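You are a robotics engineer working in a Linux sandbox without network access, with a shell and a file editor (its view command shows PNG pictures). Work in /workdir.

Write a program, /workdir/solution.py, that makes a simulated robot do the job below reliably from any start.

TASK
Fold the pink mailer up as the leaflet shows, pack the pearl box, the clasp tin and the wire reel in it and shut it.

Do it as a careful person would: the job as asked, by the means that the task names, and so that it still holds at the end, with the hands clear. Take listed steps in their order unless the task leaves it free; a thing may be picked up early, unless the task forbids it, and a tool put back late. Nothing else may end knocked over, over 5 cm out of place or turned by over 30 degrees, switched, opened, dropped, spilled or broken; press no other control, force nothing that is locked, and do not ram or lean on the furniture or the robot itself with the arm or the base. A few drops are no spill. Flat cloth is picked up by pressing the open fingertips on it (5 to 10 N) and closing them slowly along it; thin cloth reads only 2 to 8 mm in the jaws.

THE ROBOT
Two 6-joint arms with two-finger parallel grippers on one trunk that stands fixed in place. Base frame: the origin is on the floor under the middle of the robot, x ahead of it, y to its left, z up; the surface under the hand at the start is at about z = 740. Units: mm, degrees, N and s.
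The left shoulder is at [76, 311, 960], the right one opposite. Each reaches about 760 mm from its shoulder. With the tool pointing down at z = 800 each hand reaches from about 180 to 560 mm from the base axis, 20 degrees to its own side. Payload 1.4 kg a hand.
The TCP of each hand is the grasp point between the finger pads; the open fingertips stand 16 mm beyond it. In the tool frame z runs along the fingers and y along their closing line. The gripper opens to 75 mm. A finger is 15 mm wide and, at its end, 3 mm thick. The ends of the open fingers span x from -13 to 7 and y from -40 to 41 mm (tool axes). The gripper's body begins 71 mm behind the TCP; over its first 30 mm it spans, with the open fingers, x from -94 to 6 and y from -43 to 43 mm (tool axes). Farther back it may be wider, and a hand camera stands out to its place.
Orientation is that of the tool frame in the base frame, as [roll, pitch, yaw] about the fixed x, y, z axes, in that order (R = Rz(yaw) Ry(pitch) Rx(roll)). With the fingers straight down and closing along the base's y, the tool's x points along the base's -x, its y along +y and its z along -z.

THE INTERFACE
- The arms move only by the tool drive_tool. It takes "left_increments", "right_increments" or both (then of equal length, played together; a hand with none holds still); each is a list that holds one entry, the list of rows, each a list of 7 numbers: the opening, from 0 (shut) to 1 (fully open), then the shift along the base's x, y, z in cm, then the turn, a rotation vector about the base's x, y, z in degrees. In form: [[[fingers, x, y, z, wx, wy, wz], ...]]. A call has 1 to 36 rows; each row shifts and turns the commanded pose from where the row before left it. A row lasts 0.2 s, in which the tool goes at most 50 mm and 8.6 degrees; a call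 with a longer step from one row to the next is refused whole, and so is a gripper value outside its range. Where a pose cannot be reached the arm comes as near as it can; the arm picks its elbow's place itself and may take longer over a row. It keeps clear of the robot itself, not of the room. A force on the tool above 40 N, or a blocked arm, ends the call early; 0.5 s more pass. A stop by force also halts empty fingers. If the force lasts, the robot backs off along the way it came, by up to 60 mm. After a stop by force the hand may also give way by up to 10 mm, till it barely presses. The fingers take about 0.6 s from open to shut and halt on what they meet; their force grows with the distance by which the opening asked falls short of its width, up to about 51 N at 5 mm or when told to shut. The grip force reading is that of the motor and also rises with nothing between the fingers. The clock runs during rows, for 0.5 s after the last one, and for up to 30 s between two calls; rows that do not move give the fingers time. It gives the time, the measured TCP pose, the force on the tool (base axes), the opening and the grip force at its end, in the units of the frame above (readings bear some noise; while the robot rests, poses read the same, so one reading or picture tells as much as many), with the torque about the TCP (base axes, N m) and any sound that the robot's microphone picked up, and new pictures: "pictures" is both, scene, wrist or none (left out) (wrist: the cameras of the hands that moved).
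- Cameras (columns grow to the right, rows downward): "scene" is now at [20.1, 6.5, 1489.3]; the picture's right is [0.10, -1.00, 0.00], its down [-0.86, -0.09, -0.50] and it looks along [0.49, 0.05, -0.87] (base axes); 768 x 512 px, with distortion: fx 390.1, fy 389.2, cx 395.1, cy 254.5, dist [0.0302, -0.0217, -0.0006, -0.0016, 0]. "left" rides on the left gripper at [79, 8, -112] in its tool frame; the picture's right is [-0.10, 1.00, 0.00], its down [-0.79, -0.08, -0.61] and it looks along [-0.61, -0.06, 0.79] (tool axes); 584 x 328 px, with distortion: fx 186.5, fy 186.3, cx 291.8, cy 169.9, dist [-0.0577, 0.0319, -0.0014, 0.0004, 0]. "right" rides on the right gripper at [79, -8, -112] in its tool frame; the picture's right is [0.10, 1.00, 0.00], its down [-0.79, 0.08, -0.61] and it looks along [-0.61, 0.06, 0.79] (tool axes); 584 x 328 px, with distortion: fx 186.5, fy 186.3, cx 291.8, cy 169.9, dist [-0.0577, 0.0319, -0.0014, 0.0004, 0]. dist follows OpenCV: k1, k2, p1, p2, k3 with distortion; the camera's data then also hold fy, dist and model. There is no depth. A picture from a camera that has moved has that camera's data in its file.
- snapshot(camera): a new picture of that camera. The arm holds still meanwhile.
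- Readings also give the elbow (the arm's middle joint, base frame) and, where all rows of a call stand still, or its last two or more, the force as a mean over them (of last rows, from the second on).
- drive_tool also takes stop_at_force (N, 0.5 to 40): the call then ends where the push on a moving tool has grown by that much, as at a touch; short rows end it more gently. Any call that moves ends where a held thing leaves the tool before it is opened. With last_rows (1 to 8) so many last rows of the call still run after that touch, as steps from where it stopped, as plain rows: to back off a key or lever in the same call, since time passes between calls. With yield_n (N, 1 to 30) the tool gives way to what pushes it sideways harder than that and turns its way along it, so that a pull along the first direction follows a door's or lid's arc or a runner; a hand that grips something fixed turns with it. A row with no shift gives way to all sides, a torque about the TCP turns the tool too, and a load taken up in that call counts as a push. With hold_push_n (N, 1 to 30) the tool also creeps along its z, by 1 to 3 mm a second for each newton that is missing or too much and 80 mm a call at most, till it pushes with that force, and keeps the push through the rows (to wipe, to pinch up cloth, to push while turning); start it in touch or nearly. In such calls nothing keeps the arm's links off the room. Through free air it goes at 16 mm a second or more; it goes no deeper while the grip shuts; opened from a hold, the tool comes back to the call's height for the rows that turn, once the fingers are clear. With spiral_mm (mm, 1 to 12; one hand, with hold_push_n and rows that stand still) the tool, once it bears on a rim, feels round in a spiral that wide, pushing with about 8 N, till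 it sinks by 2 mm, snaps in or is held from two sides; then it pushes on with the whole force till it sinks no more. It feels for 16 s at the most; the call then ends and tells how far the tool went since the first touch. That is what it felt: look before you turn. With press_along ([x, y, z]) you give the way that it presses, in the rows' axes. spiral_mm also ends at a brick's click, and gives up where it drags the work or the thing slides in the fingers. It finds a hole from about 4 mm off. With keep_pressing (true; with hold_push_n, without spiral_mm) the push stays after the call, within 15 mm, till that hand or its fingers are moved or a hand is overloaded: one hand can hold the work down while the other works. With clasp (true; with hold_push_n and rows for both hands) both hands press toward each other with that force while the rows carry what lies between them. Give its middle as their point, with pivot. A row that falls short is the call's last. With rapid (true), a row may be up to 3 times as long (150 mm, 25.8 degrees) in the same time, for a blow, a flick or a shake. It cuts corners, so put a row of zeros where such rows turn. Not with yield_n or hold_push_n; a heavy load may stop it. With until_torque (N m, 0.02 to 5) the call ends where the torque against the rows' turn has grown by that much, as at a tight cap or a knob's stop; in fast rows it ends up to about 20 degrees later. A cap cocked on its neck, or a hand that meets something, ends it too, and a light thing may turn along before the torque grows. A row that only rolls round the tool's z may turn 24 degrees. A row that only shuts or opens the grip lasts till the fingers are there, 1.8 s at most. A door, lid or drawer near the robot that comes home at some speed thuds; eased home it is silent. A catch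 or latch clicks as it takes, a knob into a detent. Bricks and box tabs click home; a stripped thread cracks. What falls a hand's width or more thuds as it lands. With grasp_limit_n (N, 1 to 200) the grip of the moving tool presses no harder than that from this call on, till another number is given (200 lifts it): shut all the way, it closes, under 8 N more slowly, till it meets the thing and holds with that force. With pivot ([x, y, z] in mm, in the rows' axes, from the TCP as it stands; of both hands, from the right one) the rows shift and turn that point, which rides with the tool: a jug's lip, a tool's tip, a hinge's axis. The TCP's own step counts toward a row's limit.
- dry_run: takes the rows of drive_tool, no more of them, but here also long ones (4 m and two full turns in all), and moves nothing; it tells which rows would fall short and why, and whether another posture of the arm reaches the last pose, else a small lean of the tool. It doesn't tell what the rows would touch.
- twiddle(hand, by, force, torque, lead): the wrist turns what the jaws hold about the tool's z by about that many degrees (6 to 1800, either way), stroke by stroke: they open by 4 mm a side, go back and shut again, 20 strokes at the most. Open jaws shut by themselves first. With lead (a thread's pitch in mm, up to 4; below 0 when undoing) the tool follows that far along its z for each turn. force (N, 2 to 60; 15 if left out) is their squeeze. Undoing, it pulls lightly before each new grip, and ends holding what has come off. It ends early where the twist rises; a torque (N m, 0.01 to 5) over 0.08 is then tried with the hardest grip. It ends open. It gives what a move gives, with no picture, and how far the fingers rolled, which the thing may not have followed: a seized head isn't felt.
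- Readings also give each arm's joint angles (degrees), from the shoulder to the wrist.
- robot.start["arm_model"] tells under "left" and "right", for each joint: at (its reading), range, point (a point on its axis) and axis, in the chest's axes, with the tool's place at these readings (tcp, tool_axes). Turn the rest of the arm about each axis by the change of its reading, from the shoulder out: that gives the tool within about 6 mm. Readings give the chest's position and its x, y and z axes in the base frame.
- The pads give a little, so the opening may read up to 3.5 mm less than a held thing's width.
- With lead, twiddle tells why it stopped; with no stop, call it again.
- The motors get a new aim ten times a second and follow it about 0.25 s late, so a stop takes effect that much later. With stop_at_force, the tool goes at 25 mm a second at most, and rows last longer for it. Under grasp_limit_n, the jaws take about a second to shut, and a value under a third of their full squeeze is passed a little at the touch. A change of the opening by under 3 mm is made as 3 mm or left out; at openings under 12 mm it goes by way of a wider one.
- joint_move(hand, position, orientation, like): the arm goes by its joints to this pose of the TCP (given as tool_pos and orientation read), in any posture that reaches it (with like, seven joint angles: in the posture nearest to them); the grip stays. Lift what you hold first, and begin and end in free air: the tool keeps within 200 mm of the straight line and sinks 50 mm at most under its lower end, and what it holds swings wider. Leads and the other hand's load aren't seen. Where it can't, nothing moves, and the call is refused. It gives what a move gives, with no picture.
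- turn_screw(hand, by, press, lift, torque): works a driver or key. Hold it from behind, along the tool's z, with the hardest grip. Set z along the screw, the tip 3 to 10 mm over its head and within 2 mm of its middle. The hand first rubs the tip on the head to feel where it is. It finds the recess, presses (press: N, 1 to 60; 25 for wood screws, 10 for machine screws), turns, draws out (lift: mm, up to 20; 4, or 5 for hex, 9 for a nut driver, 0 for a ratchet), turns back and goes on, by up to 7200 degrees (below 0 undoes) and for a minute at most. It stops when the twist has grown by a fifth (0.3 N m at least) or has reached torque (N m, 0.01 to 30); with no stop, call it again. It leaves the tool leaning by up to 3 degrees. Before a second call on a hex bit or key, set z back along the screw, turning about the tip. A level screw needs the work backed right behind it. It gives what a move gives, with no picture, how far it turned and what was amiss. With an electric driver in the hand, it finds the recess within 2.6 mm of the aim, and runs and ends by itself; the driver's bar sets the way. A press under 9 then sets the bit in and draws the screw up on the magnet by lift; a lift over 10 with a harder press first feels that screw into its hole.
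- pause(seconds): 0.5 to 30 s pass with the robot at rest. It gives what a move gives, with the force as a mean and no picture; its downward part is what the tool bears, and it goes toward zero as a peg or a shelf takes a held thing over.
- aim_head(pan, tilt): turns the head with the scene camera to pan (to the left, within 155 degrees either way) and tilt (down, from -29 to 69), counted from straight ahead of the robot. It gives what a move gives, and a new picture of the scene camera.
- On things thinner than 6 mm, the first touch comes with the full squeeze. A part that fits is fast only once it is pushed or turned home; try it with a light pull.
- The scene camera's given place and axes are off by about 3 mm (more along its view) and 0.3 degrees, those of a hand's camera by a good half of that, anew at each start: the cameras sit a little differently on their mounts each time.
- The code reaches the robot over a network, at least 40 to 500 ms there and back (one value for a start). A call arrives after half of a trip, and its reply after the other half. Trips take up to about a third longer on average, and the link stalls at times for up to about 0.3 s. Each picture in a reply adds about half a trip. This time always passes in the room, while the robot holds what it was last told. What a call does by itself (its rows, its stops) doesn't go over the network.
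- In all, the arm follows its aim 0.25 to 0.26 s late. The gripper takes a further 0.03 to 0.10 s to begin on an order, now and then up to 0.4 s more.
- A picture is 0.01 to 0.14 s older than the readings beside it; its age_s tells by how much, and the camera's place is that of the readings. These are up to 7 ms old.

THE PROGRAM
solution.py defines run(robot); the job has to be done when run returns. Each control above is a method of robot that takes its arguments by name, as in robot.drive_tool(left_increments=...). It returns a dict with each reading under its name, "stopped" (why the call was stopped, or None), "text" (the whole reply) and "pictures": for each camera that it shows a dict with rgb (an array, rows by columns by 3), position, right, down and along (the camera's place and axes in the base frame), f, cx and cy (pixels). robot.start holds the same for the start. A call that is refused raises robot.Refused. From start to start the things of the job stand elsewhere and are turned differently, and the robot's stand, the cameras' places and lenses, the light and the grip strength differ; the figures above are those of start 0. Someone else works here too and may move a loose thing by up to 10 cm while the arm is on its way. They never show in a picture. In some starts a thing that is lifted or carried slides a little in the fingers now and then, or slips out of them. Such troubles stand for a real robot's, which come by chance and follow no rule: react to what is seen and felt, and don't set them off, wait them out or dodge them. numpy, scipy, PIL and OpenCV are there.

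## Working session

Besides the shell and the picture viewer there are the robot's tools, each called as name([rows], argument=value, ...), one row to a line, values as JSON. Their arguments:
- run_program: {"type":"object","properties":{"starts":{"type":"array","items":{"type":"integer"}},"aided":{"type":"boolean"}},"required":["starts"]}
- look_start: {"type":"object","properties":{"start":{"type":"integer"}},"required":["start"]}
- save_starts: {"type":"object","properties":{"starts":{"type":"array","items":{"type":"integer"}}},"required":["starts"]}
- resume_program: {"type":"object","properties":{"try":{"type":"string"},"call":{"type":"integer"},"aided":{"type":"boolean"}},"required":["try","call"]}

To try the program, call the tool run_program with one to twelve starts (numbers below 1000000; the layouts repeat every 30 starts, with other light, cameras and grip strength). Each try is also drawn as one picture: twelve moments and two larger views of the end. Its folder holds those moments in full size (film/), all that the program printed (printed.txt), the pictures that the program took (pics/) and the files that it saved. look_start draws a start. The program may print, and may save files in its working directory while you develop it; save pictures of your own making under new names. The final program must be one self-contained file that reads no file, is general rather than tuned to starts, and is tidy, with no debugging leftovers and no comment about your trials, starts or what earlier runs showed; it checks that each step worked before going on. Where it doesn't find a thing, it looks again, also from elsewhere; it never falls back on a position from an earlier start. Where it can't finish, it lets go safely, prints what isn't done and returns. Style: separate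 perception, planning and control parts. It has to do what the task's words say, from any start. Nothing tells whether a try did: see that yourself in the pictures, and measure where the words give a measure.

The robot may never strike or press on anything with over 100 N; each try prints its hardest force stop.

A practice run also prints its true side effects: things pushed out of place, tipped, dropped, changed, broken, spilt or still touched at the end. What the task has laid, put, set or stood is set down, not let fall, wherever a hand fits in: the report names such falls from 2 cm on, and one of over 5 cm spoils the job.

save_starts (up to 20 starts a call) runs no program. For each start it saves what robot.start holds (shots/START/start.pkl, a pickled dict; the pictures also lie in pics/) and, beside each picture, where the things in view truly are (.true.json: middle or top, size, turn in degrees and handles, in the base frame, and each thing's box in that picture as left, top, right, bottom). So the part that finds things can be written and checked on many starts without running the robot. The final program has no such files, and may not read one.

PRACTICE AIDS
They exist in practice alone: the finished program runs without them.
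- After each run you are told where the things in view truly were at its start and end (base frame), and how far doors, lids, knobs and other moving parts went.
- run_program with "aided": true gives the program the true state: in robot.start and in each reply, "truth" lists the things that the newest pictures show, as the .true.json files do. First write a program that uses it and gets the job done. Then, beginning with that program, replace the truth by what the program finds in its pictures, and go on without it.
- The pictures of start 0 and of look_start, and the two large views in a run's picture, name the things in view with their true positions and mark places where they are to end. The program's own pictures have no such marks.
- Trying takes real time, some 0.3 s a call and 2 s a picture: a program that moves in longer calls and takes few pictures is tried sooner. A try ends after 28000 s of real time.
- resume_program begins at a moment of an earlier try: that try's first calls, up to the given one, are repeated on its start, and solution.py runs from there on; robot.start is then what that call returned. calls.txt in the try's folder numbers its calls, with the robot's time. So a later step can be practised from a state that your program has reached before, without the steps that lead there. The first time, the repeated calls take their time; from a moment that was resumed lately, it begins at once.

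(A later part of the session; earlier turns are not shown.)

```bash
cd /workdir && cat src/e_planning.py
```

```text
# ======================================================================================
# Planning: goals for the fingertips, in the mailer's frame unless said otherwise
# ======================================================================================

@dataclass
class Goal:
    """Where the fingertips are to be, how far apart, and the force that they are to exert.

    The force acts at `contact`, a point in the frame of the fingertips.
    """
    pose: Pose
    gap: float = 0.0
    force: np.ndarray = field(default_factory=lambda: np.zeros(3))
    contact: np.ndarray = field(default_factory=lambda: np.zeros(3))

    def towards(self, other, share):
        return Goal(self.pose.towards(other.pose, share), other.gap,
                    self.force + share * (other.force - self.force),
                    self.contact + share * (other.contact - self.contact))

    def seen_from(self, frame):
        """This goal, given in a frame, in the coordinates that the frame is given in."""
        return replace(self, pose=frame @ self.pose, force=frame.R @ self.force)

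    def shifted(self, x=0.0, y=0.0, z=0.0):
        return Goal(self.pose.shifted(vec(x, y, z)), self.gap)

    def backed(self, distance):
        return self.shifted(*-distance * self.pose.R[:, 2])

    def opened(self, gap):
        return Goal(self.pose, gap)

    def pushing(self, force):
        return replace(self, force=force)


def slant(side, azimuth, elevation, roll=0.0):
    """Tool orientation for work on the mailer.

    The fingers point towards the lid at azimuth 0 and inward from the hand's own side at 90,
    and elevation tips them down. At roll 0 the jaws close level, with the camera underneath.
    """
    ahead = vec(-SIGN[side] * sin(azimuth), cos(azimuth), 0)
    beside = vec(-SIGN[side] * cos(azimuth), -sin(azimuth), 0)
    below = -ahead * sin(elevation) - EZ * cos(elevation)
    return tool_axes(ahead * cos(elevation) - EZ * sin(elevation), below * cos(roll) + beside * sin(roll))


def reach(side, outward, y, z, *angles):
    """A goal so far out on the hand's own side, with the tool slanted by the angles."""
    return Goal(Pose(vec(SIGN[side] * outward, y, z), slant(side, *angles)))


def bearing_down(axes, press, lean=0.1):
    """A downward force that leans a little along the fingers, so that they do not slide back."""
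    return press * (lean * unit(axes[:, 2] * vec(1, 1, 0)) - EZ)


def panel_pose(name, angles):
    return Mailer(None).folded(angles).placements()[name]


def crease_moment(name, angle, rest=0.0, set_share=0.6):
    """Moment (N mm) to hold a crease that rested at `rest` and takes a set as it is bent farther."""
    width = np.ptp(PANELS[name].outline @ PANELS[name].axis)
    return 0.026 * width * max(0, angle - max(rest, set_share * (angle - 12)))


# ---- Places to wait and to look from ------------------------------------------------

WORK_PLACE, SHUTTING_PLACE = on_table(440, 0, -90), on_table(428, 0, -90)
FIRST_VIEWS = [(250, 100, 180, 35, 25, -70), (150, -40, 120, 35, 75, -80),
               (240, -100, 200, 85, 30, 95), (130, 0, 120, 105, 85, 100)]
CLOSE_VIEWS = [(130, 40, 60, 40, 70, -90), (130, 60, 100, 105, 55, 20), (200, -100, 110, 90, 30, 55),
               (150, -30, 160, 15, 25, -50), (140, -120, 120, 0, 85, 45)]


def clear_of_table(side):
    """In the robot's frame: high up and out of the scene camera's way."""
    return Goal(Pose(vec(255, -470 * SIGN[side], 985), tool_axes(-EZ, -EX)))


def gate(side):
    """In the robot's frame: beside the standing lid, with the hand camera on the box."""
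    return reach(side, 200, -50, 190, 75, 45).seen_from(WORK_PLACE)


def viewpoint(side, view):
    """In the robot's frame: a pose from which the hand camera sees the flat blank."""
    return reach(side, *view).opened(FULL_GAP).seen_from(on_table(410, 0, -90))


# ---- Sliding the blank on the table -------------------------------------------------

SLIDE_SPOTS = [(f"{side} {name}", vec(SIGN[side] * x, y, CARD)) for side in SIDES for name, x, y in
               (("front ear", 120, -88), ("back ear", 120, 88), ("lid wing", 110, 185),
                ("outer wall", 130, -20), ("outer wall", 130, 0), ("outer wall", 130, 20))]


def square_place(table):
    """Where the blank lies for lifting its front wall and side walls."""
    return on_table(max(395, table.edge + 80), 0, -90)


def lifting_place(table):
    """Where the right hand can take the lid by its wing."""
    return on_table(max(400, table.edge + 112), -85, -128)


def short_of_leaflet(mailer, frame, table):
    """The frame, drawn towards the robot as far as the mailer needs to stay clear of the leaflet."""
    return frame.shifted(-EX * max(0, mailer.placed(frame).corners()[:, 0].max() - table.leaflet + 16))


def slide_frames(mailer, target, table, share=1.0, count=6):
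    """The mailer's frames along a share of its way to a target."""
    middle, start = vec(0, 50, 0), mailer.frame
    frames = [start]
    for s in np.linspace(0, share, count)[1:]:
        R = start.towards(target, s).R
        frame = Pose((1 - s) * start.apply(middle) + s * target.apply(middle) - R @ middle, R)
        frames.append(short_of_leaflet(mailer, frame, table))
    return frames


def heading_from(model, point):
    return np.degrees(np.arctan2(point[1] - model.foot[1], point[0] - model.foot[0]))


def pointing(heading, elevation):
    ahead = vec(cos(heading), sin(heading), 0)
    return tool_axes(ahead * cos(elevation) - EZ * sin(elevation), -ahead)


def ease(model, pose):
    """How comfortably an arm takes a pose: clear of its joint limits and of the robot's trunk."""
    q = model.joints(pose)
    nearest = min(pose.apply(vec(76, 0, -127))[0], model.chain(q)[0][4][0])
    return min(model.margin(pose), q[2] - 40, (nearest - 180) / 3)


def slide_tracks(model, spots, frames, table, elevations):
    """The tracks that one hand can follow with a spot of the blank, as (elevation, poses)."""
    for spot in spots:
        points = np.array([frame.apply(spot) for frame in frames])
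        if max(table.edge + 28, 280) < points[:, 0].min() and points[:, 0].max() < table.leaflet - 90:
            for elevation in elevations:
                poses = [Pose(p, pointing(heading_from(model, points.mean(0)), elevation)) for p in points]
                if min(ease(model, pose) for pose in poses) > 12:
                    yield elevation, poses
                    break


def plan_slide(models, mailer, target, table):
    """In the robot's frame: poses of two fingertips that drag the blank as far as they can, or None."""
    poses = mailer.placements()
    spots = [spot for name, spot in SLIDE_SPOTS if poses[name].apply(spot)[2] < 3 * CARD]
    elevations = (88, 80, 72, 64) if mailer.angles["back wall"] < 65 else (56, 62, 50)
    for share in (1, 0.8, 0.65, 0.5, 0.4, 0.3, 0.2):
        frames = slide_frames(mailer, target, table, share)
        pairs = [(min(left_elevation, right_elevation) + 0.1 * min(np.linalg.norm(left[0].p - right[0].p), 300),
                  {LEFT: left, RIGHT: right})
                 for (left_elevation, left), (right_elevation, right)
                 in product(*(list(slide_tracks(models[side], spots, frames, table, elevations))
                              for side in SIDES))
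                 if min(a.p[1] - b.p[1] for a, b in zip(left, right)) > 170]
        if pairs:
            return max(pairs, key=lambda pair: pair[0])[1]
    return None


def dragging(poses, press=5.0, friction=0.7):
    """Goals that come down on the first pose and pull the card through the others."""
    ways = np.gradient([pose.p for pose in poses], axis=0)
    pulls = [press * (friction * way / max(np.linalg.norm(way), 1.5) - EZ) for way in ways]
    return [Goal(poses[0]).shifted(z=-1), Goal(poses[0], 0, -press * EZ)] + [
        Goal(pose, 0, pull) for pose, pull in zip(poses, pulls)]


# ---- Raising a flat flap ------------------------------------------------------------

class Pinch:
    """One fingertip bears on the card behind a crease, and the other swings the flap's edge up."""

    PRESS, BEHIND, SWING = 18.0, 7.0, (8, 16, 25, 34, 44)

    def __init__(self, side, name, spot, azimuth, elevation):
        self.side, self.name, self.panel = side, name, PANELS[name]
        self.span = self.panel.length + self.BEHIND
        self.gap = min(FULL_GAP, self.span + 8)
        middle = vec(*spot, 0) + self.panel.outward * (self.gap / 2 - self.BEHIND)
        self.upright = Goal(Pose(middle, slant(side, azimuth, elevation)), self.gap)
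        self.inner = EY * np.sign(self.upright.pose.R[:, 1] @ -self.panel.outward)
        self.force = bearing_down(self.upright.pose.R, self.PRESS, 0.15)

    def start(self, inward=0.0):
        """The open jaws on the table, tilted so that the outer fingertip is sure to touch it."""
        pose = self.upright.pose.shifted(-inward * self.panel.outward)
        return Goal(pose.turned(-4 * self.panel.axis, pose.p), self.gap)

    def landed(self, start):
        return replace(start, force=self.force, contact=0.3 * self.inner * self.gap)

    def swung(self, landed, angle, width, load=1.0, share=1.0):
        """The jaws turned about the inner fingertip, from the pose in which they have landed."""
        R, finger = turn(self.panel.axis * angle) @ landed.R, self.inner * width / 2
        pose = Pose(landed.apply(self.inner * self.gap / 2) - R @ finger, R)
        return Goal(pose, 0, load * (self.force - 3 * self.panel.outward), share * finger)

    def release(self, landed, width, gap):
        eased = self.swung(landed, 0.7 * self.SWING[-1], width, 0.25)
        free = eased.opened(gap)
        return [eased, free, free.shifted(z=3), free.backed(30).shifted(z=8),
                self.upright.opened(gap).shifted(z=75)]


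FRONT_PINCH = Pinch(RIGHT, "front wall", (40, -56.5), 90, 65)
WING_PINCH = Pinch(RIGHT, "right lid wing", (87, 190), 0, 50)
HEM_PINCHES = [Pinch(side, side + " inner wall", (168.1 * SIGN[side], 0), 0, 68) for side in SIDES]


# ---- Holding the base down ----------------------------------------------------------

@dataclass
class Hold:
    """A hand's hold on the mailer, and the way by which it comes and goes."""
    side: str
    goal: Goal
    way: list


def floor_hold(side, outward, y, angles, way):
    """Shut fingertips that press on the base; the way is given as offsets from them."""
    spot = reach(side, outward, y, CARD, *angles)
    return Hold(side, spot.pushing(bearing_down(spot.pose.R, 15)),
                [spot.shifted(SIGN[side] * out, back, up) for out, back, up in way + [(0, 0, 6)]])


LIFT_HOLD = floor_hold(LEFT, -15, -12, (5, 53, -85), [(0, -15, 77)])
BACK_HOLD = floor_hold(LEFT, 0, -14, (0, 35, -90), [(0, 0, 77)])
FRONT_HOLD = floor_hold(LEFT, 78, 25, (77, 51, -25), [(40, -25, 110), (5, -5, 50)])
SIDE_HOLDS = {side: floor_hold(side, 58, -9, (14, 62, 12), [(10, -30, 110), (0, -5, 50)]) for side in SIDES}


def bracing(hold, push):
    """The holding hand's goal while the other one pushes: it takes up what friction does not."""
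    level, down = push.force * vec(1, 1, 0), max(0, -push.force[2])
    size = max(np.linalg.norm(level), 1e-6)
    return hold.goal.pushing(hold.goal.force * max(0.65, 1 - down / 30)
                             - 0.8 * level * max(0, size - 0.35 * down) / size)


# ---- Back and front walls -----------------------------------------------------------

def lifting(wall, wing=None, gap=0.0, rest=None):
    """The right jaws on the lid's wing, which they bend back flat as they raise the back wall.

    They push through the lid's crease, so that only the wall's crease is bent.
    """
    wing = np.interp(wall, (0, 50, 102), (33, 12, -15)) if wing is None else wing
    poses = Mailer(None).folded({"back wall": wall, "right lid wing": wing}).placements()
    jaws = poses["right lid wing"] @ Pose(vec(121, 188, 0),
                                          tool_axes(-vec(cos(20), sin(20), 0), vec(sin(20), -cos(20), 0)))
    moment = 0 if rest is None else crease_moment("back wall", wall + 8, rest) + 25 * cos(wall)
    return Goal(jaws, gap, poses["lid"].R[:, 2] * moment / WALL,
                jaws.inverse().apply(poses["lid"].apply(vec(50, HALF_DEPTH + WALL, 0))))


def behind_back_wall(angle, rest):
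    def at(*values):
        return np.interp(angle, (40, 62, 90, 102, 120, 135, 150), values)

    axes = slant(RIGHT, at(80, 88, 96, 98, 104, 108, 112), at(21, 21, 23, 26, 32, 41, 50), 90)
    wall = panel_pose("back wall", {"back wall": angle})
    radius = at(54, 54, 55, 56, 58, 58, 58)
    moment = (crease_moment("back wall", angle, rest, 0.55) + 25 * cos(angle) * (angle > rest)
              + 18 * max(0, angle - 140))
    return Goal(Pose(wall.apply(vec(70, HALF_DEPTH + radius, -4.5)), axes), 0,
                wall.R @ vec(0, -0.07, 1) * moment / radius)


def on_front_edge(angle, rest):
    """The finger's flank under the edge of the front wall, which clings to it as it goes up."""
    wall = panel_pose("front wall", {"front wall": angle})
    tip = wall.apply(vec(-32, -HALF_DEPTH - WALL, -1.5)) + vec(0, -1, -np.interp(angle, (17, 65), (9, 14)))
    force = (np.interp(angle, (35, 60), (1.5, 0)) * EY
             + wall.R[:, 2] * crease_moment("front wall", angle, rest) / WALL)
    return Goal(Pose(tip, slant(RIGHT, 52, 47, -62)), 0, force - 0.25 * force[1] * EX)


def under_front_wall(angle, rest):
    """The fingertip on the outer face of the front wall, turned so as to meet it end on."""
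    def at(*values):
        return np.interp(angle, (45, 75, 100, 150), values)

    wall = panel_pose("front wall", {"front wall": angle})
    point = wall.apply(vec(-33, -HALF_DEPTH - at(44, 48, 50, 50), -at(13, 6, 3, 3)))
    axes = slant(RIGHT, at(45, 32, 28, 28), at(38, 29, 26, 38), at(0, 10, 20, 35))
    force = wall.R[:, 2] * (crease_moment("front wall", angle, rest) + 25 * max(0, angle - 137)) / 50
    return Goal(Pose(point, axes), 0, force - 0.25 * force[1] * EX)


def behind_ear(side, end, wall, angle, rest=0.0):
    name, stages = f"{side} {end} ear", (0, 45, 90, 120, 152)
    first, last = {BACK: (vec(88, 36, 60), vec(12, 42, 10)), FRONT: (vec(35, 42, -15), vec(88, 46, 5))}[end]
    ear = panel_pose(name, {end + " wall": wall, name: angle})
    height = np.interp(angle, stages, (10, 15, 24, 17, 10))
    force = ear.R[:, 2] * crease_moment(name, angle, rest) / 43
    force[2] += 0 if rest else np.interp(angle, stages, (0, 0.4, 0, -1.2, -1.8))
    return Goal(Pose(ear.apply(vec(SIGN[side] * 138, END_SIGN[end] * (HALF_DEPTH + height), -5)),
                     slant(side, *first + (last - first) * np.clip(angle / 152, 0, 1))), 0, force)


def righting(side, end, angle):
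    """A fingertip on the outside of the front wall, or of the lid above the back wall."""
    outward, radius, angles = {BACK: (112, 125, (84, 36)), FRONT: (70, 45, (35, 48, -10))}[end]
    wall = panel_pose(end + " wall", {end + " wall": angle})
    point = wall.apply(vec(SIGN[side] * outward, END_SIGN[end] * (HALF_DEPTH + radius), -5))
    return Goal(Pose(point, slant(side, *angles)), 0, wall.R[:, 2] * 40 / radius * (angle > 85))


def before_wing(side, angle):
    """A fingertip on the inner face of a wing of the standing lid."""
    wing = panel_pose(side + " lid wing", {"back wall": 87, side + " lid wing": angle})
    return Goal(Pose(wing.apply(vec(SIGN[side] * 127, 181.5, 5)), slant(side, 35, 40)))


# ---- Side walls ---------------------------------------------------------------------

# Outer wall's angle, angle of the two creases beyond it, the inner fingertip's distance from
# the last crease, gap, elevation, lean towards the lid, and the force outward and upward.
ROLL_STAGES = np.array([
    (8, 24, 45, 0, 30, 0, 0, 0.4), (30, 37, 43, 0, 28, 0, -0.5, 0.2), (50, 44, 38, 0, 24, 4, -0.8, 0),
    (53, 46, 36, 15, 23, 5, -0.8, 0), (55, 48, 36, 30, 22, 6, -0.8, 0), (58, 51, 36, 45, 21, 7, -0.9, 0),
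    (60, 54, 37, 58, 20, 8, -1, -0.3), (70, 75, 39, 58, 32, 18, -1.2, -1), (78, 100, 42, 54, 60, 30, -1.2, -1.5),
    (85, 125, 44, 48, 81, 30, -1.5, -2), (88, 138, 46, 42, 86, 30, -1.8, -2.3), (89, 150, 48, 35, 89, 30, -2, -2.5),
    (90, 166, 48, 22, 90, 30, -1, -2)])


def rolling(side, outer, bend, distance, gap, elevation, lean, outward, upward):
    """The jaws astride a side wall as it is rolled over its ears."""
    s, top = SIGN[side], max(0, bend - 18 * max(0, 1 - bend / 70)) / 2
    inner = panel_pose(side + " inner wall",
                       {side + " outer wall": outer, side + " wall top": top, side + " inner wall": bend - top})
    axes = turn(EX * lean) @ slant(side, np.interp(elevation, (30, 70), (78, 90)), elevation, 90)
    across = axes[:, 1] * np.sign(axes[:, 1] @ vec(-s * sin(elevation), 0, cos(elevation)))
    point = inner.apply(vec(s * (168.1 + distance), -8, -CARD / 2))
    return Goal(Pose(point - across * gap / 2, axes), gap, vec(s * outward, 0, upward))


def rolled(side, gap):
    return rolling(side, 90, 180, 45, 10, 90, 30, 0, 0).opened(gap)


def plan_roll(side, outer, bend):
    """The way to a side wall that stands at these angles, and the goals that roll it up from there."""
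    if outer + bend < 110:
        way = [reach(side, outward, -8, z, 78, 30, 90) for outward, z in ((255, 70), (245, 8))]
        goals = [reach(side, 217, -8, 8, 78, 30, 90)] + [rolling(side, *stage) for stage in ROLL_STAGES]
    else:
        totals, total = ROLL_STAGES[:, :2].sum(1), max(152, outer + bend - 25)
        distance, gap, elevation, lean = (np.interp(total, totals, column) for column in ROLL_STAGES.T[2:6])
        entry = rolling(side, outer, bend - 25, distance, gap + 8, elevation, lean, 0, 0)
        way = [entry.backed(65), entry]
        goals = [rolling(side, *stage) for stage in ROLL_STAGES[totals > total + 8]]
    return way, goals + [rolled(side, 20)]


def locked_side(side):
    return {f"{side} {name}": angle for name, angle in
            (("back ear", 90), ("front ear", 90), ("outer wall", 90), ("wall top", 81), ("inner wall", 98))}


# ---- The lid ------------------------------------------------------------------------

TRAY = {"back wall": 88, "front wall": 88, **locked_side(LEFT), **locked_side(RIGHT)}


def lid_lean(mailer):
    """How far the lid is lowered, as if the back wall stood as it does in TRAY."""
    return mailer.angles["lid"] + mailer.angles["back wall"] - TRAY["back wall"]


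def lid_poses(lean, tuck=0.0, wing=88.0):
    angles = {"lid": lean, "tuck": tuck, "left lid wing": wing, "right lid wing": wing}
    return Mailer(None).folded({**TRAY, **angles}).placements()


def front_wall_grip(side, gap=0.0):
    return reach(side, 38, -57, 40, 90, 55).opened(gap)


def curling(lean, tuck, gap=0.0, loaded=False):
    """The right jaws on the tuck's corner."""
    poses = lid_poses(lean, tuck)
    lid = poses["lid"]
    jaws = poses["tuck"] @ Pose(vec(62, 267, 0), tool_axes(-vec(sin(68), cos(68), 0), vec(-cos(68), sin(68), 0)))
    moment = 4.3 * (tuck - 0.6 * max(0, tuck - 12)) - 4.5 * (lean + 0.6 * max(0, -lean - 12))
    return Goal(jaws, gap, -lid.R[:, 2] * moment / 109.5 * loaded, jaws.inverse().apply(lid.apply(vec(10, 229, 0))))


def wing_grip(side, wing, lean, gap=0.0, down=0.0):
    s = SIGN[side]
    jaws = Pose(vec(s * 127, 193.5, 0), tool_axes(vec(-s, -1, 0), vec(s, -1, 0)))
    return Goal(lid_poses(lean, wing=wing)[side + " lid wing"] @ jaws, gap, -down * EZ)


def on_ridge(lean, tuck, down=0.0):
    """The right fingertips on the tuck, just beyond its crease."""
    point = lid_poses(lean, tuck)["tuck"].apply(vec(15, 237, -CARD / 2))
    return Goal(Pose(point + 3 * EZ, slant(RIGHT, 85, 56)), 0, -down * EZ)


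def astride_ridge(lean, tuck, down=0.0, wide=False):
    """The right jaws across the tuck's crease, one on the tuck and one on the lid."""
    poses = lid_poses(lean, tuck)
    front = poses["tuck"].apply(vec(10, 270, -CARD / 2))
    span = poses["lid"].apply(vec(10, 173, -CARD / 2)) - front
    gap, tilt = (74, -10) if wide else (np.linalg.norm(span), np.degrees(np.arctan2(span[2], span[1])))
    axes = turn(EX * tilt) @ slant(RIGHT, 90, 60)
    return Goal(Pose(front + vec(0, cos(tilt), sin(tilt)) * gap / 2 - 2 * axes[:, 2], axes), gap, -down * EZ)


def tucking(lean, tuck):
    """The jaws curl the tuck in behind the front wall while they lower the lid."""
    return [astride_ridge(lean + 3, tuck + 10, 1, True), astride_ridge(44, 86, 2, True)] + [
        astride_ridge(*stage) for stage in ((48, 94, 2.5), (50, 106, 3.5), (51, 120, 4), (59, 120, 4), (66, 117, 4))]


def on_lid(lean, down=0.0):
    point = lid_poses(lean)["lid"].apply(vec(0, 211.5, -CARD / 2))
    return Goal(Pose(point + 3 * EZ, slant(RIGHT, 70, 68)), 0, -down * EZ)


# ---- The things to be packed --------------------------------------------------------

OPEN_GAP = 68.0


@dataclass
class Grasp:
    """In the robot's frame: a way to take an item, and how awkward it is."""
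    pose: Pose
    elevation: float
    cost: float


def around_item(spot, axes, floor):
    """The fingertips' pose when the jaws are round the middle of an item."""
    return Pose(vec(spot[0], spot[1], floor + ITEM_HEIGHT / 2) + 5 * axes[:, 2], axes)


def packing_elevation(item):
    return 74 if item.round else 57


def plan_grasp(model, item, elevations=(90, 82, 74, 66, 57, 50, 45), leans=(0, -6, 6, -12, 12)):
    """The easiest grasp of an item as it lies, or None. The jaws square up a box that is askew."""
    if item.round:
        turns = [(heading_from(model, item.pose.p) + by, 0.05 * abs(by)) for by in range(-90, 91, 30)]
    else:
        turns = [(yaw_of(item.pose) + end + by, 0.9 * abs(by)) for end in (0, 180) for by in range(-24, 25, 12)]
    grasps = []
    for (heading, cost), elevation, lean in product(turns, elevations, leans):
        axes = turn(lean * vec(cos(heading), sin(heading), 0)) @ pointing(heading, elevation)
        pose = around_item(item.pose.p, axes, TABLE_Z + 0.45 * abs(lean))
        room = 8 + min(ease(model, pose), ease(model, pose.shifted(60 * EZ)))
        if room > 0:
            cost += 2 * abs(lean) + 0.1 * abs(elevation - 70) + 2 * max(0, 15 - room)
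            grasps.append(Grasp(pose, elevation, cost))
    return min(grasps, key=lambda grasp: grasp.cost, default=None)


def plan_packing_grasp(model, item):
    """A grasp that leaves the item level when the hand reaches into the box."""
    return plan_grasp(model, item, [packing_elevation(item)], [0])


def packing_hands(items):
    """The round things go to one end of the box each, and the other one between them."""
    round_ones = sorted((item for item in items if item.round), key=lambda item: -item.pose.p[1])
    return {**{item.name: LEFT if item.pose.p[1] > 0 else RIGHT for item in items},
            **{item.name: side for item, side in zip(round_ones, SIDES)}}


def packing_way(side, item):
    """The way into the box, past the standing lid, down to the item's place."""
    if item.round:
        axes = turn(EX * 11) @ slant(side, 90, packing_elevation(item))
        place = around_item((SIGN[side] * (item.width / 2 + 29), 2), axes, CARD + 4.4)
    else:
        place = around_item((0, 5), slant(side, 0, packing_elevation(item)), CARD)
    return [Goal(place).shifted(SIGN[side] * outward - place.p[0] * (outward > 0), y, z) for outward, y, z in
            ((250, -40, 60), (160, -35, 85), (0, -25, 85), (0, -6, 55), (0, 0, 18), (0, 0, 1))]


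def working_area(mailer, table):
    """In the robot's frame: the part of the table that the mailer or a hand will sweep."""
    frames = slide_frames(mailer, square_place(table), table, count=16) + [lifting_place(table), WORK_PLACE]
    points = [mailer.placed(frame).corners() for frame in frames]
    points.append(WORK_PLACE.apply(list(product((-365, 365), (-150, 110), [0]))))
    return cv2.convexHull(np.vstack(points)[:, :2].astype(np.float32))


def room_from(area, point):
    return -cv2.pointPolygonTest(area, (float(point[0]), float(point[1])), True)


def plan_parking(model, item, others, area, table):
    """In the robot's frame: the best spot outside the working area to set an item down, or None."""
    spots = []
    for spot in table_grid(np.arange(280, 620, 20.0), np.arange(-560, 561, 20.0)).reshape(-1, 3):
        room = min([room_from(area, spot) - 55] + [np.linalg.norm(spot - other.pose.p) - 95 for other in others])
        if room > 0 and table.holds(spot, 45):
            pose = around_item(spot, pointing(heading_from(model, spot), packing_elevation(item)), TABLE_Z)
            comfort = min(ease(model, pose), ease(model, pose.shifted(60 * EZ)))
            if comfort > 4:
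                spots.append((np.linalg.norm(spot - item.pose.p) - 8 * min(comfort, 16) - min(room, 25), spot))
    return min(spots, key=lambda entry: entry[0])[1] if spots else None
```

```bash
cd /workdir && cat src/f_control.py
```

```text
# ======================================================================================
# Control
# ======================================================================================

class Hand:
    """State of one arm: what it was last told and what it last read."""

    MOST_LAG, MOST_TWIST = 90.0, 17.0    # aimed farther off than this, an arm counts as blocked

    def __init__(self, side, reply):
        self.side = side
        self.model = ArmModel(side)
        self.read(reply)
        self.aim, self.trim = self.q.copy(), np.zeros(6)
        self.goal = Goal(self.tip, self.gap)

    def read(self, reply):
        orientation = Rotation.from_euler("xyz", reply[self.side + "_orientation"], degrees=True)
        self.tcp = Pose(vec(*reply[self.side + "_tool_pos"]), orientation.as_matrix())
        self.q = self.model.read_joints(self.tcp)
        self.gap = min(reply[self.side + "_finger_gap"], FULL_GAP)
        self.force = -vec(*reply[self.side + "_force"])
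        self.torque = -1000 * vec(*reply[self.side + "_wrist_torque"])

    @property
    def tip(self):
        return self.model.tip(self.q - UNSEEN_FLEX * (self.aim - self.q))

    def forget_aim(self, loaded=False):
        """After a stop the arm is aimed where it stands; after falling short, where its load shows."""
        slopes = self.model.jacobian(self.q, self.tcp.p)
        wind_up = (np.degrees(slopes[:3].T @ self.force) + slopes[3:].T @ self.torque) / JOINT_STIFFNESS
        self.aim, self.trim = self.q + wind_up * loaded, np.zeros(6)
        self.goal = Goal(self.tip, self.goal.gap)

    def strain(self, q, aim):
        """The lag of an arm at q behind an aim, as a share of what is allowed."""
        lag = self.model.read_tcp(q).inverse() @ self.model.read_tcp(aim)
        return max(np.linalg.norm(lag.p) / self.MOST_LAG, np.linalg.norm(turn_vector(lag.R)) / self.MOST_TWIST)

    def aim_for(self, goal):
        q = self.model.joints(goal.pose)
        wind_up = (1 + UNSEEN_FLEX) * self.model.wind_up(q, goal.force, goal.pose.apply(goal.contact))
        return np.clip(q + wind_up / max(1.0, self.strain(q, q + wind_up)), JOINT_LOW + 2, JOINT_HIGH - 2)


class Motion:
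    """Moves the two soft arms along goals for their true fingertips."""

    ROW_TIME, MAX_ROWS = 0.2, 36

    def __init__(self, robot):
        self.robot = robot
        self.hands = {side: Hand(side, robot.start) for side in SIDES}
        self.reply, self.clicks = robot.start, 0

    def __getitem__(self, side):
        return self.hands[side]

    def _rows(self, hand, aims):
        """Rows of drive_tool that lead through these (joint aim, gap) pairs."""
        rows, before = [], hand.model.read_tcp(hand.aim)
        for q, gap in aims:
            after = hand.model.read_tcp(q)
            shift, spin = after.p - before.p, turn_vector(after.R @ before.R.T)
            parts = int(max(np.linalg.norm(shift) / 48, np.linalg.norm(spin) / 8.4)) + 1
            rows += [[float(v) for v in (gap / FULL_GAP, *shift / parts / 10, *spin / parts)]] * parts
            before = after
        return rows

    def _play(self, aims, rest=0, **options):
        rows = {side: self._rows(self[side], aims[side]) for side in aims}
        count = max(len(r) for r in rows.values()) + rest
        for side, r in rows.items():
            r += [[r[-1][0]] + [0.0] * 6] * (count - len(r))
            self[side].aim = aims[side][-1][0]
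        for first in range(0, count, self.MAX_ROWS):
            self.reply = self.robot.drive_tool(
                **{side + "_increments": [r[first:first + self.MAX_ROWS]] for side, r in rows.items()},
                **options)
            for hand in self.hands.values():
                hand.read(self.reply)
            self.clicks += (self.reply.get("heard") or "").count("click")
            stopped = self.reply["stopped"]
            halted = [side for side in SIDES if stopped or side + " hand out of reach" in self.reply["text"]]
            for side in halted:
                self[side].forget_aim(loaded=not stopped)
            if halted:
                raise Setback(stopped or "a pose is out of reach")

    def move(self, paths, speed=120.0, rest=0, keep_trim=False, **options):
        """Leads the hands along straight lines through lists of goals, in step with each other."""
        aims = {side: [] for side in paths}
        for index in range(max(len(goals) for goals in paths.values())):
            legs = {side: (self[side].goal, goals[min(index, len(goals) - 1)])
                    for side, goals in paths.items()}
            length = max(max(np.linalg.norm(b.pose.p - a.pose.p),
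                             3 * np.linalg.norm(turn_vector(b.pose.R @ a.pose.R.T)),
                             3 * np.linalg.norm(b.force - a.force)) for a, b in legs.values())
            count = int(length / (speed * self.ROW_TIME)) + 1
            for side, (a, b) in legs.items():
                aims[side] += [(self[side].aim_for(a.towards(b, (k + 1) / count)), b.gap)
                               for k in range(count)]
                self[side].goal = b
        for side, path in aims.items():
            hand, old_trim = self[side], self[side].trim
            if not keep_trim:
                last_leg = path[-1][0] - (path[-3][0] if len(path) > 2 else hand.aim - old_trim)
                hand.trim = JOINT_FRICTION * np.tanh(last_leg / 0.5)
            aims[side] = [(q + old_trim + (hand.trim - old_trim) * (k + 1) / len(path), gap)
                          for k, (q, gap) in enumerate(path)]
        self._play(aims, rest, **options)

    def travel(self, goals, **options):
        """Takes the hands through free air to one goal each, joint by joint."""
        for _ in range(3):
            self._swing(goals, **options)
            astray = [side for side in goals if np.abs(self[side].aim - self[side].q).max() > 1.2]
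            for side in astray:
                self[side].forget_aim()
            if not astray:
                return

    def _swing(self, goals, **options):
        ends = {side: self[side].aim_for(goal) for side, goal in goals.items()}
        count = int(max(np.linalg.norm((ends[side] - self[side].aim) * vec(1.4, 1.4, 1.3, 1.2, 1, 1))
                        for side in goals) / 7) + 2
        shares = np.linspace(0, 1, count + 1)[1:]
        shares = (shares + shares ** 2 * (3 - 2 * shares)) / 2
        aims = {}
        for side, goal in goals.items():
            hand, way = self[side], ends[side] - self[side].aim
            hand.goal, hand.trim = goal, JOINT_FRICTION * np.tanh(way / 0.5)
            aims[side] = [(hand.aim + s * (way + hand.trim), goal.gap) for s in shares]
        self._play(aims, **options)

    def settle(self, *sides, tolerance=1.2, tries=3, ignore=None):
        """Trims the aims till the fingertips are at their goals, but for the direction `ignore`."""
        for _ in range(tries):
            aims = {}
            for side in sides:
                hand = self[side]
                tip, goal = hand.tip, hand.goal.pose
                miss, twist = goal.p - tip.p, turn_vector(goal.R @ tip.R.T)
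                if ignore is not None:
                    miss = miss - ignore * (miss @ ignore)
                step = hand.model.joints(Pose(tip.p + miss, goal.R)) - hand.model.joints(tip)
                step /= max(1.0, np.abs(step).max() / 4)
                if (max(np.linalg.norm(miss), np.linalg.norm(twist)) > tolerance
                        and hand.strain(hand.q, hand.aim + step) < 1.06):
                    hand.trim = hand.trim + step
                    aims[side] = [(hand.aim + step / 2, hand.goal.gap), (hand.aim + step, hand.goal.gap)]
            if not aims:
                return
            self._play(aims)

    def land(self, side, goal):
        """Goes the last bit from where the hand truly is, making up for its sag."""
        hand = self[side]
        hand.goal = replace(hand.goal, pose=hand.tip)
        hand.trim = hand.aim - hand.aim_for(hand.goal)
        self.move({side: [goal]}, speed=30, keep_trim=True)

    def set_gap(self, gaps, limit=None):
        """Opens or shuts the fingers where the hands stand, and waits for them."""
        for side, gap in gaps.items():
            self[side].goal = replace(self[side].goal, gap=gap)
        options = {} if limit is None else {"grasp_limit_n": limit}
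        self._play({side: [(self[side].aim, gap)] for side, gap in gaps.items()}, rest=3, **options)


class Hands:
    """Both hands at work on the mailer, with goals given in its frame."""

    STUCK = 22.0

    def __init__(self, motion):
        self.motion, self.frame, self.hold = motion, WORK_PLACE, None

    def tip(self, side):
        return self.frame.inverse() @ self.motion[side].tip

    def move_both(self, paths, **options):
        self.motion.move({side: [goal.seen_from(self.frame) for goal in goals]
                          for side, goals in paths.items()}, **options)

    def move(self, side, goals, **options):
        self.move_both({side: goals}, **options)

    def travel(self, goals):
        self.motion.travel({side: goal.seen_from(self.frame) for side, goal in goals.items()})

    def approach(self, side, way, tolerance=2.0):
        """Travels to the first goal of a way and follows the rest of it."""
        self.travel({side: way[0]})
        self.move(side, way[1:])
        self.motion.settle(side, tolerance=tolerance)

    def rest(self, place, sides=SIDES):
        """Takes to their resting places those hands that are not there yet."""
        goals = {side: place(side) for side in sides
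                 if np.linalg.norm(self.motion[side].tip.p - place(side).pose.p) > 20}
        if goals:
            self.motion.travel(goals)

    def bear_on(self, side, goal):
        """Touches down gently before it presses with the goal's force."""
        self.move(side, [goal.pushing(2 * unit(goal.force))], speed=30, keep_trim=True)
        self.move(side, [goal], speed=70, keep_trim=True)

    def press_down(self, hold):
        """Lands the hand that hovers at the start of the hold's way."""
        self.move(hold.side, hold.way[1:])
        self.motion.settle(hold.side, tolerance=2)
        self.hold = hold
        self.bear_on(hold.side, hold.goal)

    def push(self, goals, **options):
        """Moves the free hand, with the holding one braced against its force, unless it sticks."""
        holder, side = self.hold.side, OTHER[self.hold.side]
        for part in np.array_split(goals, (len(goals) + 2) // 3):
            self.move_both({side: part, holder: [bracing(self.hold, goal) for goal in part]}, **options)
            if np.linalg.norm(self.tip(side).p - part[-1].pose.p) > self.STUCK:
                raise Setback("the card does not give way")

    def let_go(self):
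        hold, self.hold = self.hold, None
        slack = Goal(Pose(self.tip(hold.side).p, hold.goal.pose.R))
        self.move(hold.side, [slack, slack.opened(hold.way[-1].gap)], speed=100, rest=2)
        self.move(hold.side, hold.way[::-1], speed=100)

    def withdraw(self):
        """After a setback: eases off, draws the hands back the way that they point, and rests them."""
        holder = self.hold and self.hold.side
        for side in sorted(SIDES, key=lambda s: s == holder):
            hand = self.motion[side]
            slack = Goal(hand.tip, min(FULL_GAP, hand.gap + 14) * (hand.gap > 1))
            with suppress(Setback):
                if side == holder:
                    self.let_go()
                elif np.linalg.norm(slack.pose.p - self.frame.p) < 400:
                    self.motion.move({side: [slack]}, rest=2)
                    self.motion.move({side: [slack.backed(25).shifted(z=5), slack.backed(75).shifted(z=30)]})
            with suppress(Setback):
                self.rest(gate, [side])
```

```bash
cd /workdir && cat src/a_geom.py src/b_arm.py src/c_mailer.py src/d3_eyes.py
```

```text
"""Folds a roll-end mailer from its flat blank, packs three things in it and shuts it.

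Parts: geometry and models, perception, planning, control, and the job itself.
Units are mm, degrees and N. The mailer's own frame has X to the right of someone
who faces its front wall, Y towards the lid and Z up from the table.
"""
from contextlib import suppress
from dataclasses import dataclass, field, replace
from itertools import product

import cv2
import numpy as np
from scipy.ndimage import map_coordinates
from scipy.optimize import least_squares
from scipy.spatial.transform import Rotation

TABLE_Z = 740.0
LEFT, RIGHT = "left", "right"
SIDES = (LEFT, RIGHT)
SIGN = {LEFT: -1, RIGHT: 1}
OTHER = {LEFT: RIGHT, RIGHT: LEFT}
EX, EY, EZ = np.eye(3)


class Failure(Exception):
    """A step of the job cannot be finished."""


class Setback(Exception):
    """A move was cut short, or the work is not where it was; the step may be tried again."""


# ======================================================================================
# Geometry
# ======================================================================================

def vec(*values):
    return np.array(values, float)


def unit(v):
    v = np.asarray(v, float)
    return v / np.linalg.norm(v)


def sin(degrees):
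    return np.sin(np.radians(degrees))


def cos(degrees):
    return np.cos(np.radians(degrees))


def wrap(degrees, period=360.0):
    return (degrees + period / 2) % period - period / 2


def turn(rotation_vector):
    """Rotation matrix of a rotation vector in degrees."""
    return cv2.Rodrigues(np.radians(np.asarray(rotation_vector, float)))[0]


def turn_vector(matrix):
    return Rotation.from_matrix(matrix).as_rotvec(degrees=True)


def tool_axes(along, camera_side):
    """Tool orientation with the fingers pointing along a direction and the camera to one side."""
    z = unit(along)
    x = unit(np.asarray(camera_side, float) - z * (z @ camera_side))
    return np.column_stack([x, np.cross(z, x), z])


@dataclass
class Pose:
    p: np.ndarray
    R: np.ndarray = field(default_factory=lambda: np.eye(3))

    def __matmul__(self, other):
        return Pose(self.p + self.R @ other.p, self.R @ other.R)

    def inverse(self):
        return Pose(-self.R.T @ self.p, self.R.T)

    def apply(self, points):
        return np.asarray(points, float) @ self.R.T + self.p

    def shifted(self, offset):
        return Pose(self.p + offset, self.R)

    def turned(self, rotation_vector, about):
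        R = turn(rotation_vector)
        return Pose(about + R @ (self.p - about), R @ self.R)

    def towards(self, other, share):
        return Pose(self.p + share * (other.p - self.p),
                    turn(share * turn_vector(other.R @ self.R.T)) @ self.R)


def on_table(x, y, yaw):
    return Pose(vec(x, y, TABLE_Z), turn(EZ * yaw))


def yaw_of(pose):
    return np.degrees(np.arctan2(pose.R[1, 0], pose.R[0, 0]))


def apart(a, b):
    """How far two poses on the table differ, with a degree counting as 2.5 mm."""
    return np.hypot(np.linalg.norm(a.p - b.p), 2.5 * wrap(yaw_of(a) - yaw_of(b)))


# ======================================================================================
# Model of an arm
# ======================================================================================

JOINT_LOW = vec(-148, -88, 20, -88, 2, -118)
JOINT_HIGH = vec(173, 118, 175, 88, 178, 118)
JOINT_STIFFNESS = vec(80, 80, 80, 10, 10, 10) * 1000 * np.pi / 180    # N mm per degree
JOINT_FRICTION = vec(0.12, 0.37, 0.22, 0.29, 0.27, 0.2)                # degrees of lag
UNSEEN_FLEX = 0.06    # share of a joint's wind-up that lies beyond its motor's reading
UPPER_ARM, FOREARM, WRIST_LINK = 264.0, vec(-60, 0, 245), 74.0
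WRIST_TO_TCP = vec(44.2, 0, 166.2)
TCP_TO_TIP = Pose(vec(3, 0, 15))
FULL_GAP = 75.0


SPHERE = np.array([unit(v) for v in product((-1, 0, 1), repeat=3) if any(v)])
TRUNK = np.array(list(product((-100, 158), (-380, 380), (878, 895))), float)


def padded(points, radius):
    """Points whose convex hull is that of the given ones, grown by a radius."""
    return (np.array(points, float)[:, None] + radius * SPHERE).reshape(-1, 3)


class ArmModel:
    """Kinematics of one arm, as its motors read it and as it truly stands.

    The errors are six joint offsets, the shift and tilt of the arm's foot, and the
    shift and tilt of the hand camera on its mount.
    """

    ERROR_SPREAD = vec(1.2, 2, 2.5, 3, 2, 2, 5, 5, 4, 0.8, 0.8, 1.7, 1.7, 2.2, 0.2, 0.2)

    def __init__(self, side):
        self.sign = SIGN[side]
        self.foot = vec(60, -300 * self.sign, 960)
        self.errors = np.zeros(16)

    def chain(self, q):
        """Points on the six joint axes, the axes, and the TCP's pose."""
        R = turn(EZ * self.sign * q[0])
        shoulder, pitch_axis = self.foot + 20 * R[:, 0], R[:, 1]
        R = R @ turn(EY * q[1])
        elbow = shoulder + UPPER_ARM * R[:, 2]
        R = R @ turn(EY * q[2])
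        wrist = elbow + R @ FOREARM
        R = R @ turn(EY * q[3])
        knuckle, swing_axis = wrist + WRIST_LINK * R[:, 2], self.sign * R[:, 0]
        R = R @ turn(EX * self.sign * (q[4] - 90)) @ turn(EZ * self.sign * q[5])
        points = np.array([self.foot, shoulder, elbow, wrist, knuckle, knuckle])
        axes = np.array([self.sign * EZ, pitch_axis, pitch_axis, pitch_axis, swing_axis,
                         self.sign * R[:, 2]])
        return points, axes, Pose(knuckle + R @ WRIST_TO_TCP, R)

    def read_tcp(self, q):
        return self.chain(q)[2]

    def read_joints(self, tcp):
        """Joint angles for a TCP pose as it is read; a pose too far off gives a straight elbow."""
        knuckle = tcp.p - tcp.R @ WRIST_TO_TCP - self.foot
        heading = np.degrees(np.arctan2(knuckle[1], knuckle[0]))
        plane = turn(EZ * heading)
        along = plane.T @ tcp.R[:, 2]
        pitch = np.degrees(np.arctan2(along[0], along[2])) % 360
        swing = -np.degrees(np.arcsin(np.clip(along[1], -1, 1)))
        wrist = plane.T @ knuckle - 20 * EX - WRIST_LINK * vec(sin(pitch), 0, cos(pitch))
        forearm = np.linalg.norm(FOREARM)
        bend = np.arccos(np.clip((wrist @ wrist - UPPER_ARM ** 2 - forearm ** 2)
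                                 / (2 * UPPER_ARM * forearm), -1, 1))
        shoulder = np.degrees(np.arctan2(wrist[0], wrist[2])
                              - np.arctan2(forearm * np.sin(bend), UPPER_ARM + forearm * np.cos(bend)))
        elbow = np.degrees(bend + np.arctan2(-FOREARM[0], FOREARM[2]))
        roll = (plane @ turn(EY * pitch) @ turn(EX * swing)).T @ tcp.R
        return vec(self.sign * heading, shoulder, elbow, pitch - shoulder - elbow,
                   90 + self.sign * swing, self.sign * np.degrees(np.arctan2(roll[1, 0], roll[0, 0])))

    def footing(self, errors):
        tilt = turn([errors[9], errors[10], 0])
        return Pose(self.foot + errors[6:9] - tilt @ self.foot, tilt)

    def tip(self, q, errors=None):
        """True pose of the point between the fingertips at these joint readings."""
        errors = self.errors if errors is None else errors
        return self.footing(errors) @ self.read_tcp(q + errors[:6]) @ TCP_TO_TIP

    def joints(self, tip):
        """Joint readings at which the fingertips truly have this pose."""
        tcp = self.footing(self.errors).inverse() @ tip @ TCP_TO_TIP.inverse()
        return self.read_joints(tcp) - self.errors[:6]

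    def camera(self, q, mount, errors=None):
        """True pose of the hand camera, whose given pose in the tool's frame is mount."""
        errors = self.errors if errors is None else errors
        true_mount = Pose(mount.p + errors[11:14], mount.R @ turn([errors[14], errors[15], 0]))
        return self.tip(q, errors) @ TCP_TO_TIP.inverse() @ true_mount

    def bodies(self, q, gap, margin):
        """Convex hulls round the two fingers, the gripper's body, and the parts behind it."""
        points, axes, _ = self.chain(q + self.errors[:6])
        _, shoulder, elbow, wrist, knuckle, _ = self.footing(self.errors).apply(points)
        hand = [padded([(x, side * (gap / 2 + y), z) for y, x, z in
                        ((0, 4, 0), (0, -5, 0), (3, 4, 0), (3, -5, 0), (0, 4, -87), (0, -88, -87),
                         (19, 4, -87), (19, -88, -87))], margin) for side in (-1, 1)]
        hand += [padded(list(product((-97, 3), (-46, 46), (-117, -87))), margin),
                 padded([(-47, 0, -130), (-47, 0, -215)], 34 + margin),
                 padded([(0, 0, -150), (76, -8 * self.sign, -138)], 24 + margin)]
        swing_motor = knuckle - self.sign * axes[4] * 85
        return [self.tip(q).apply(part) for part in hand] + [
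            padded(ends, radius + margin) for ends, radius in
            (((knuckle, swing_motor), 40), ((knuckle, wrist), 48), ((wrist, elbow), 58), ((elbow, shoulder), 58))]

    def margin(self, tip):
        """Degrees that the joints have left to their limits at this pose."""
        q = self.joints(tip)
        return min((q - JOINT_LOW).min(), (JOINT_HIGH - q).min())

    def jacobian(self, q, point):
        """Shift of a point on the tool (mm) and turn of the tool per degree of each joint."""
        points, axes, _ = self.chain(q)
        return np.vstack([np.radians(np.cross(axes, point - points)).T, axes.T])

    def wind_up(self, q, force, point):
        """How far the soft joints must be aimed past q to exert this force at this point."""
        return np.degrees(self.jacobian(q, point)[:3].T @ force) / JOINT_STIFFNESS


# ======================================================================================
# Model of the mailer
# ======================================================================================

CARD = 3.0
HALF_WIDTH, HALF_DEPTH, WALL = 98.2, 56.5, 63.0
TABS = 2    # on each side wall
FRONT, BACK = "front", "back"
END_SIGN = {FRONT: -1, BACK: 1}


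@dataclass
class Panel:
    """A panel of the flat blank: it hangs on its parent by a crease and reaches outward from it."""
    parent: str
    crease: np.ndarray
    outward: np.ndarray
    outline: np.ndarray

    @property
    def axis(self):
        return vec(self.outward[1], -self.outward[0], 0)

    @property
    def length(self):
        return ((self.outline - self.crease) @ self.outward).max()


def blank_panels():
    def panel(parent, crease, outward, outline):
        return Panel(parent, vec(*crease, 0), outward, np.array([(x, y, 0.0) for x, y in outline]))

    def mirrored(half):
        return half + [(-x, y) for x, y in half[::-1]]

    notch = [(11.5 * sin(a), -119.5 + 11.5 * cos(a)) for a in (12, 38, 64, 90)]
    corner = [(60 + 22 * cos(a), 264 + 22 * sin(a)) for a in np.linspace(0, 90, 5)]
    ear = [(95, 59.5), (146.8, 59.5), (146.8, 102), (121, 117), (95, 117.8)]
    panels = {
        "base": panel(None, (0, 0), EY, mirrored([(98.2, -56.5), (98.2, 56.5)])),
        "front wall": panel("base", (0, -56.5), -EY, mirrored(notch + [(95, -119.5), (95, -56.5)])),
        "back wall": panel("base", (0, 56.5), EY, mirrored([(95, 56.5), (95, 119.5)])),
        "lid": panel("back wall", (0, 119.5), EY, mirrored([(87, 119.5), (87, 229)])),
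        "tuck": panel("lid", (0, 229), EY, mirrored([(81, 229)] + corner))}
    for side, sign in SIGN.items():
        for name, parent, crease, outline in (
                ("front ear", "front wall", (95, -88), [(x, -y) for x, y in ear[::-1]]),
                ("back ear", "back wall", (95, 88), ear),
                ("outer wall", "base", (98.2, 0),
                 [(98.2, -58.2), (161.2, -58.2), (161.2, 58.2), (98.2, 58.2)]),
                ("wall top", side + " outer wall", (161.2, 0),
                 [(161.2, -55.5), (168.1, -54.6), (168.1, 54.6), (161.2, 55.5)]),
                ("inner wall", side + " wall top", (168.1, 0),
                 [(168.1, -54.6), (229.7, -52), (229.7, 52), (168.1, 54.6)]),
                ("lid wing", "lid", (87, 190),
                 [(87, 122), (97, 124.5), (107, 130.3), (118, 140), (130, 154.5), (139.3, 170),
                  (139.3, 205.5), (87, 224)])):
            panels[f"{side} {name}"] = panel(parent, (sign * crease[0], crease[1]), sign * EX,
                                             [(sign * x, y) for x, y in outline[::sign]])
    return panels


PANELS = blank_panels()
CREASES = [name for name in PANELS if name != "base"]


@dataclass
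class Mailer:
    """Where the mailer lies and how far each crease is folded."""
    frame: Pose
    angles: dict = field(default_factory=lambda: dict.fromkeys(CREASES, 0.0))

    def folded(self, angles):
        return Mailer(self.frame, {**self.angles, **angles})

    def placed(self, frame):
        return Mailer(frame, self.angles)

    def placements(self):
        """For each panel, the pose that takes its middle plane from the blank to the mailer's frame."""
        poses = {"base": Pose(EZ * CARD / 2)}
        for name in CREASES:
            panel = PANELS[name]
            fold = Pose(np.zeros(3)).turned(panel.axis * self.angles[name], panel.crease)
            poses[name] = poses[panel.parent] @ fold
        return poses

    def corners(self):
        return self.frame.apply(np.vstack([pose.apply(PANELS[name].outline)
                                           for name, pose in self.placements().items()]))


ITEM_HEIGHT = 16.0


@dataclass
class Item:
    """A thing to be packed, the width at which it is gripped, and where it lies.

    Its colour reaches from its top down to the height `coloured_from`.
    """
    name: str
    footprint: np.ndarray
    width: float
    round: bool
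    coloured_from: float
    pose: Pose = None

    def corners(self, pose=None):
        return (pose or self.pose).apply(np.vstack([self.footprint + EZ * z
                                                    for z in (self.coloured_from, ITEM_HEIGHT)]))


def things_to_pack():
    circle = np.array([(cos(a), sin(a), 0) for a in range(0, 360, 20)])
    return [Item("pearl box", np.array(list(product((-35, 35), (-23, 23), [0.0]))), 46, False, 3),
            Item("clasp tin", 22 * circle, 44, True, 6), Item("wire reel", 24 * circle, 48, True, 13)]


class Eyes:
    """Takes the pictures, and keeps what they have shown of the table, the mailer and the items."""

    SCENE, TILT = "scene", 55

    def __init__(self, robot, hands):
        self.robot, self.hands = robot, hands
        self.calibration = Calibration({side: hand.model for side, hand in hands.items()})
        self.table = self.mailer = self.backdrop = None
        self.items = things_to_pack()

    def turn_head(self, pan=0):
        self.robot.aim_head(pan=pan, tilt=self.TILT)

    def sight(self, camera, reply=None):
        """A picture, placed as the calibration has it, with the robot's own parts masked."""
        picture = Picture((reply or self.robot.snapshot(camera=camera))["pictures"][camera])
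        placing = len(self.calibration.placings)
        if camera == self.SCENE:
            sighting = Sighting(None, None, picture.camera, picture, placing)
            picture.hide([TRUNK])
        else:
            hand = self.hands[camera]
            sighting = Sighting(camera, hand.q, hand.tcp.inverse() @ picture.camera, picture, placing)
        picture.camera = self.calibration.camera(sighting)
        for side, hand in self.hands.items():
            picture.hide(hand.model.bodies(hand.q, hand.gap, 3)[:3] if side == camera
                         else hand.model.bodies(hand.q, hand.gap, 8))
        return sighting

    def mailer_sight(self, camera, reply=None):
        """As sight, with the items and the leaflet's pink drawings masked as well."""
        sighting = self.sight(camera, reply)
        sighting.picture.hide([padded(item.corners(), 4) for item in self.items if item.pose])
        if camera == self.SCENE:
            sighting.picture.clear[self.backdrop] = 0
        return sighting

    def survey(self):
        """Finds the table and the flat blank; says whether the blank is in view."""
        picture = self.sight(self.SCENE).picture
        self.table = find_table(picture)
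        foot = picture.project(vec(self.table.leaflet + 5, 0, TABLE_Z))[1]
        pink = cv2.dilate((picture.pink > 0.3).astype(np.uint8), np.ones((5, 5), np.uint8)) > 0
        self.backdrop = pink & (np.arange(len(pink)) < foot)[:, None]
        picture.clear[self.backdrop] = 0
        self.mailer = search_mailer(picture, Mailer(None), range(0, 360, 30))
        return self.mailer is not None and mismatch(mailer_view(picture, self.mailer), self.mailer) < 0.2

    def calibrate(self, sightings):
        """Learns from sightings of the blank where it now lies."""
        self.calibration.placings.append(self.mailer.frame)
        self.calibration.learn(sightings)
        self.mailer = self.mailer.placed(self.calibration.placings[-1])

    def look(self, expected=None, cameras=()):
        """Finds the mailer again, and measures the creases for which new angles are expected."""
        scene, creases = self.mailer_sight(self.SCENE).picture, list(expected or ())
        guesses = [self.mailer.folded(expected), self.mailer] if expected else [self.mailer]
        mailer = locate_mailer(scene, guesses, creases)
        views = [mailer_view(scene, mailer)]
        if creases:
            close = [mailer_view(self.mailer_sight(side).picture, mailer, 100, 2) for side in cameras]
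            likely = {name: [guess.angles[name] for guess in guesses] for name in creases}
            mailer = measure_creases(views + close, mailer, likely)
        self.mailer = fit_mailer(views, mailer, grains=(2, 1))

    def mailer_has_moved(self):
        return has_moved(self.mailer_sight(self.SCENE).picture, self.mailer)

    def spot(self, camera, items):
        """Notes where a new picture shows the items; gives back those that it does not show."""
        poses = find_items(self.sight(camera).picture, items, self.table)
        for item in items:
            item.pose = poses.get(item.name, item.pose)
        return [item for item in items if item.name not in poses]
```

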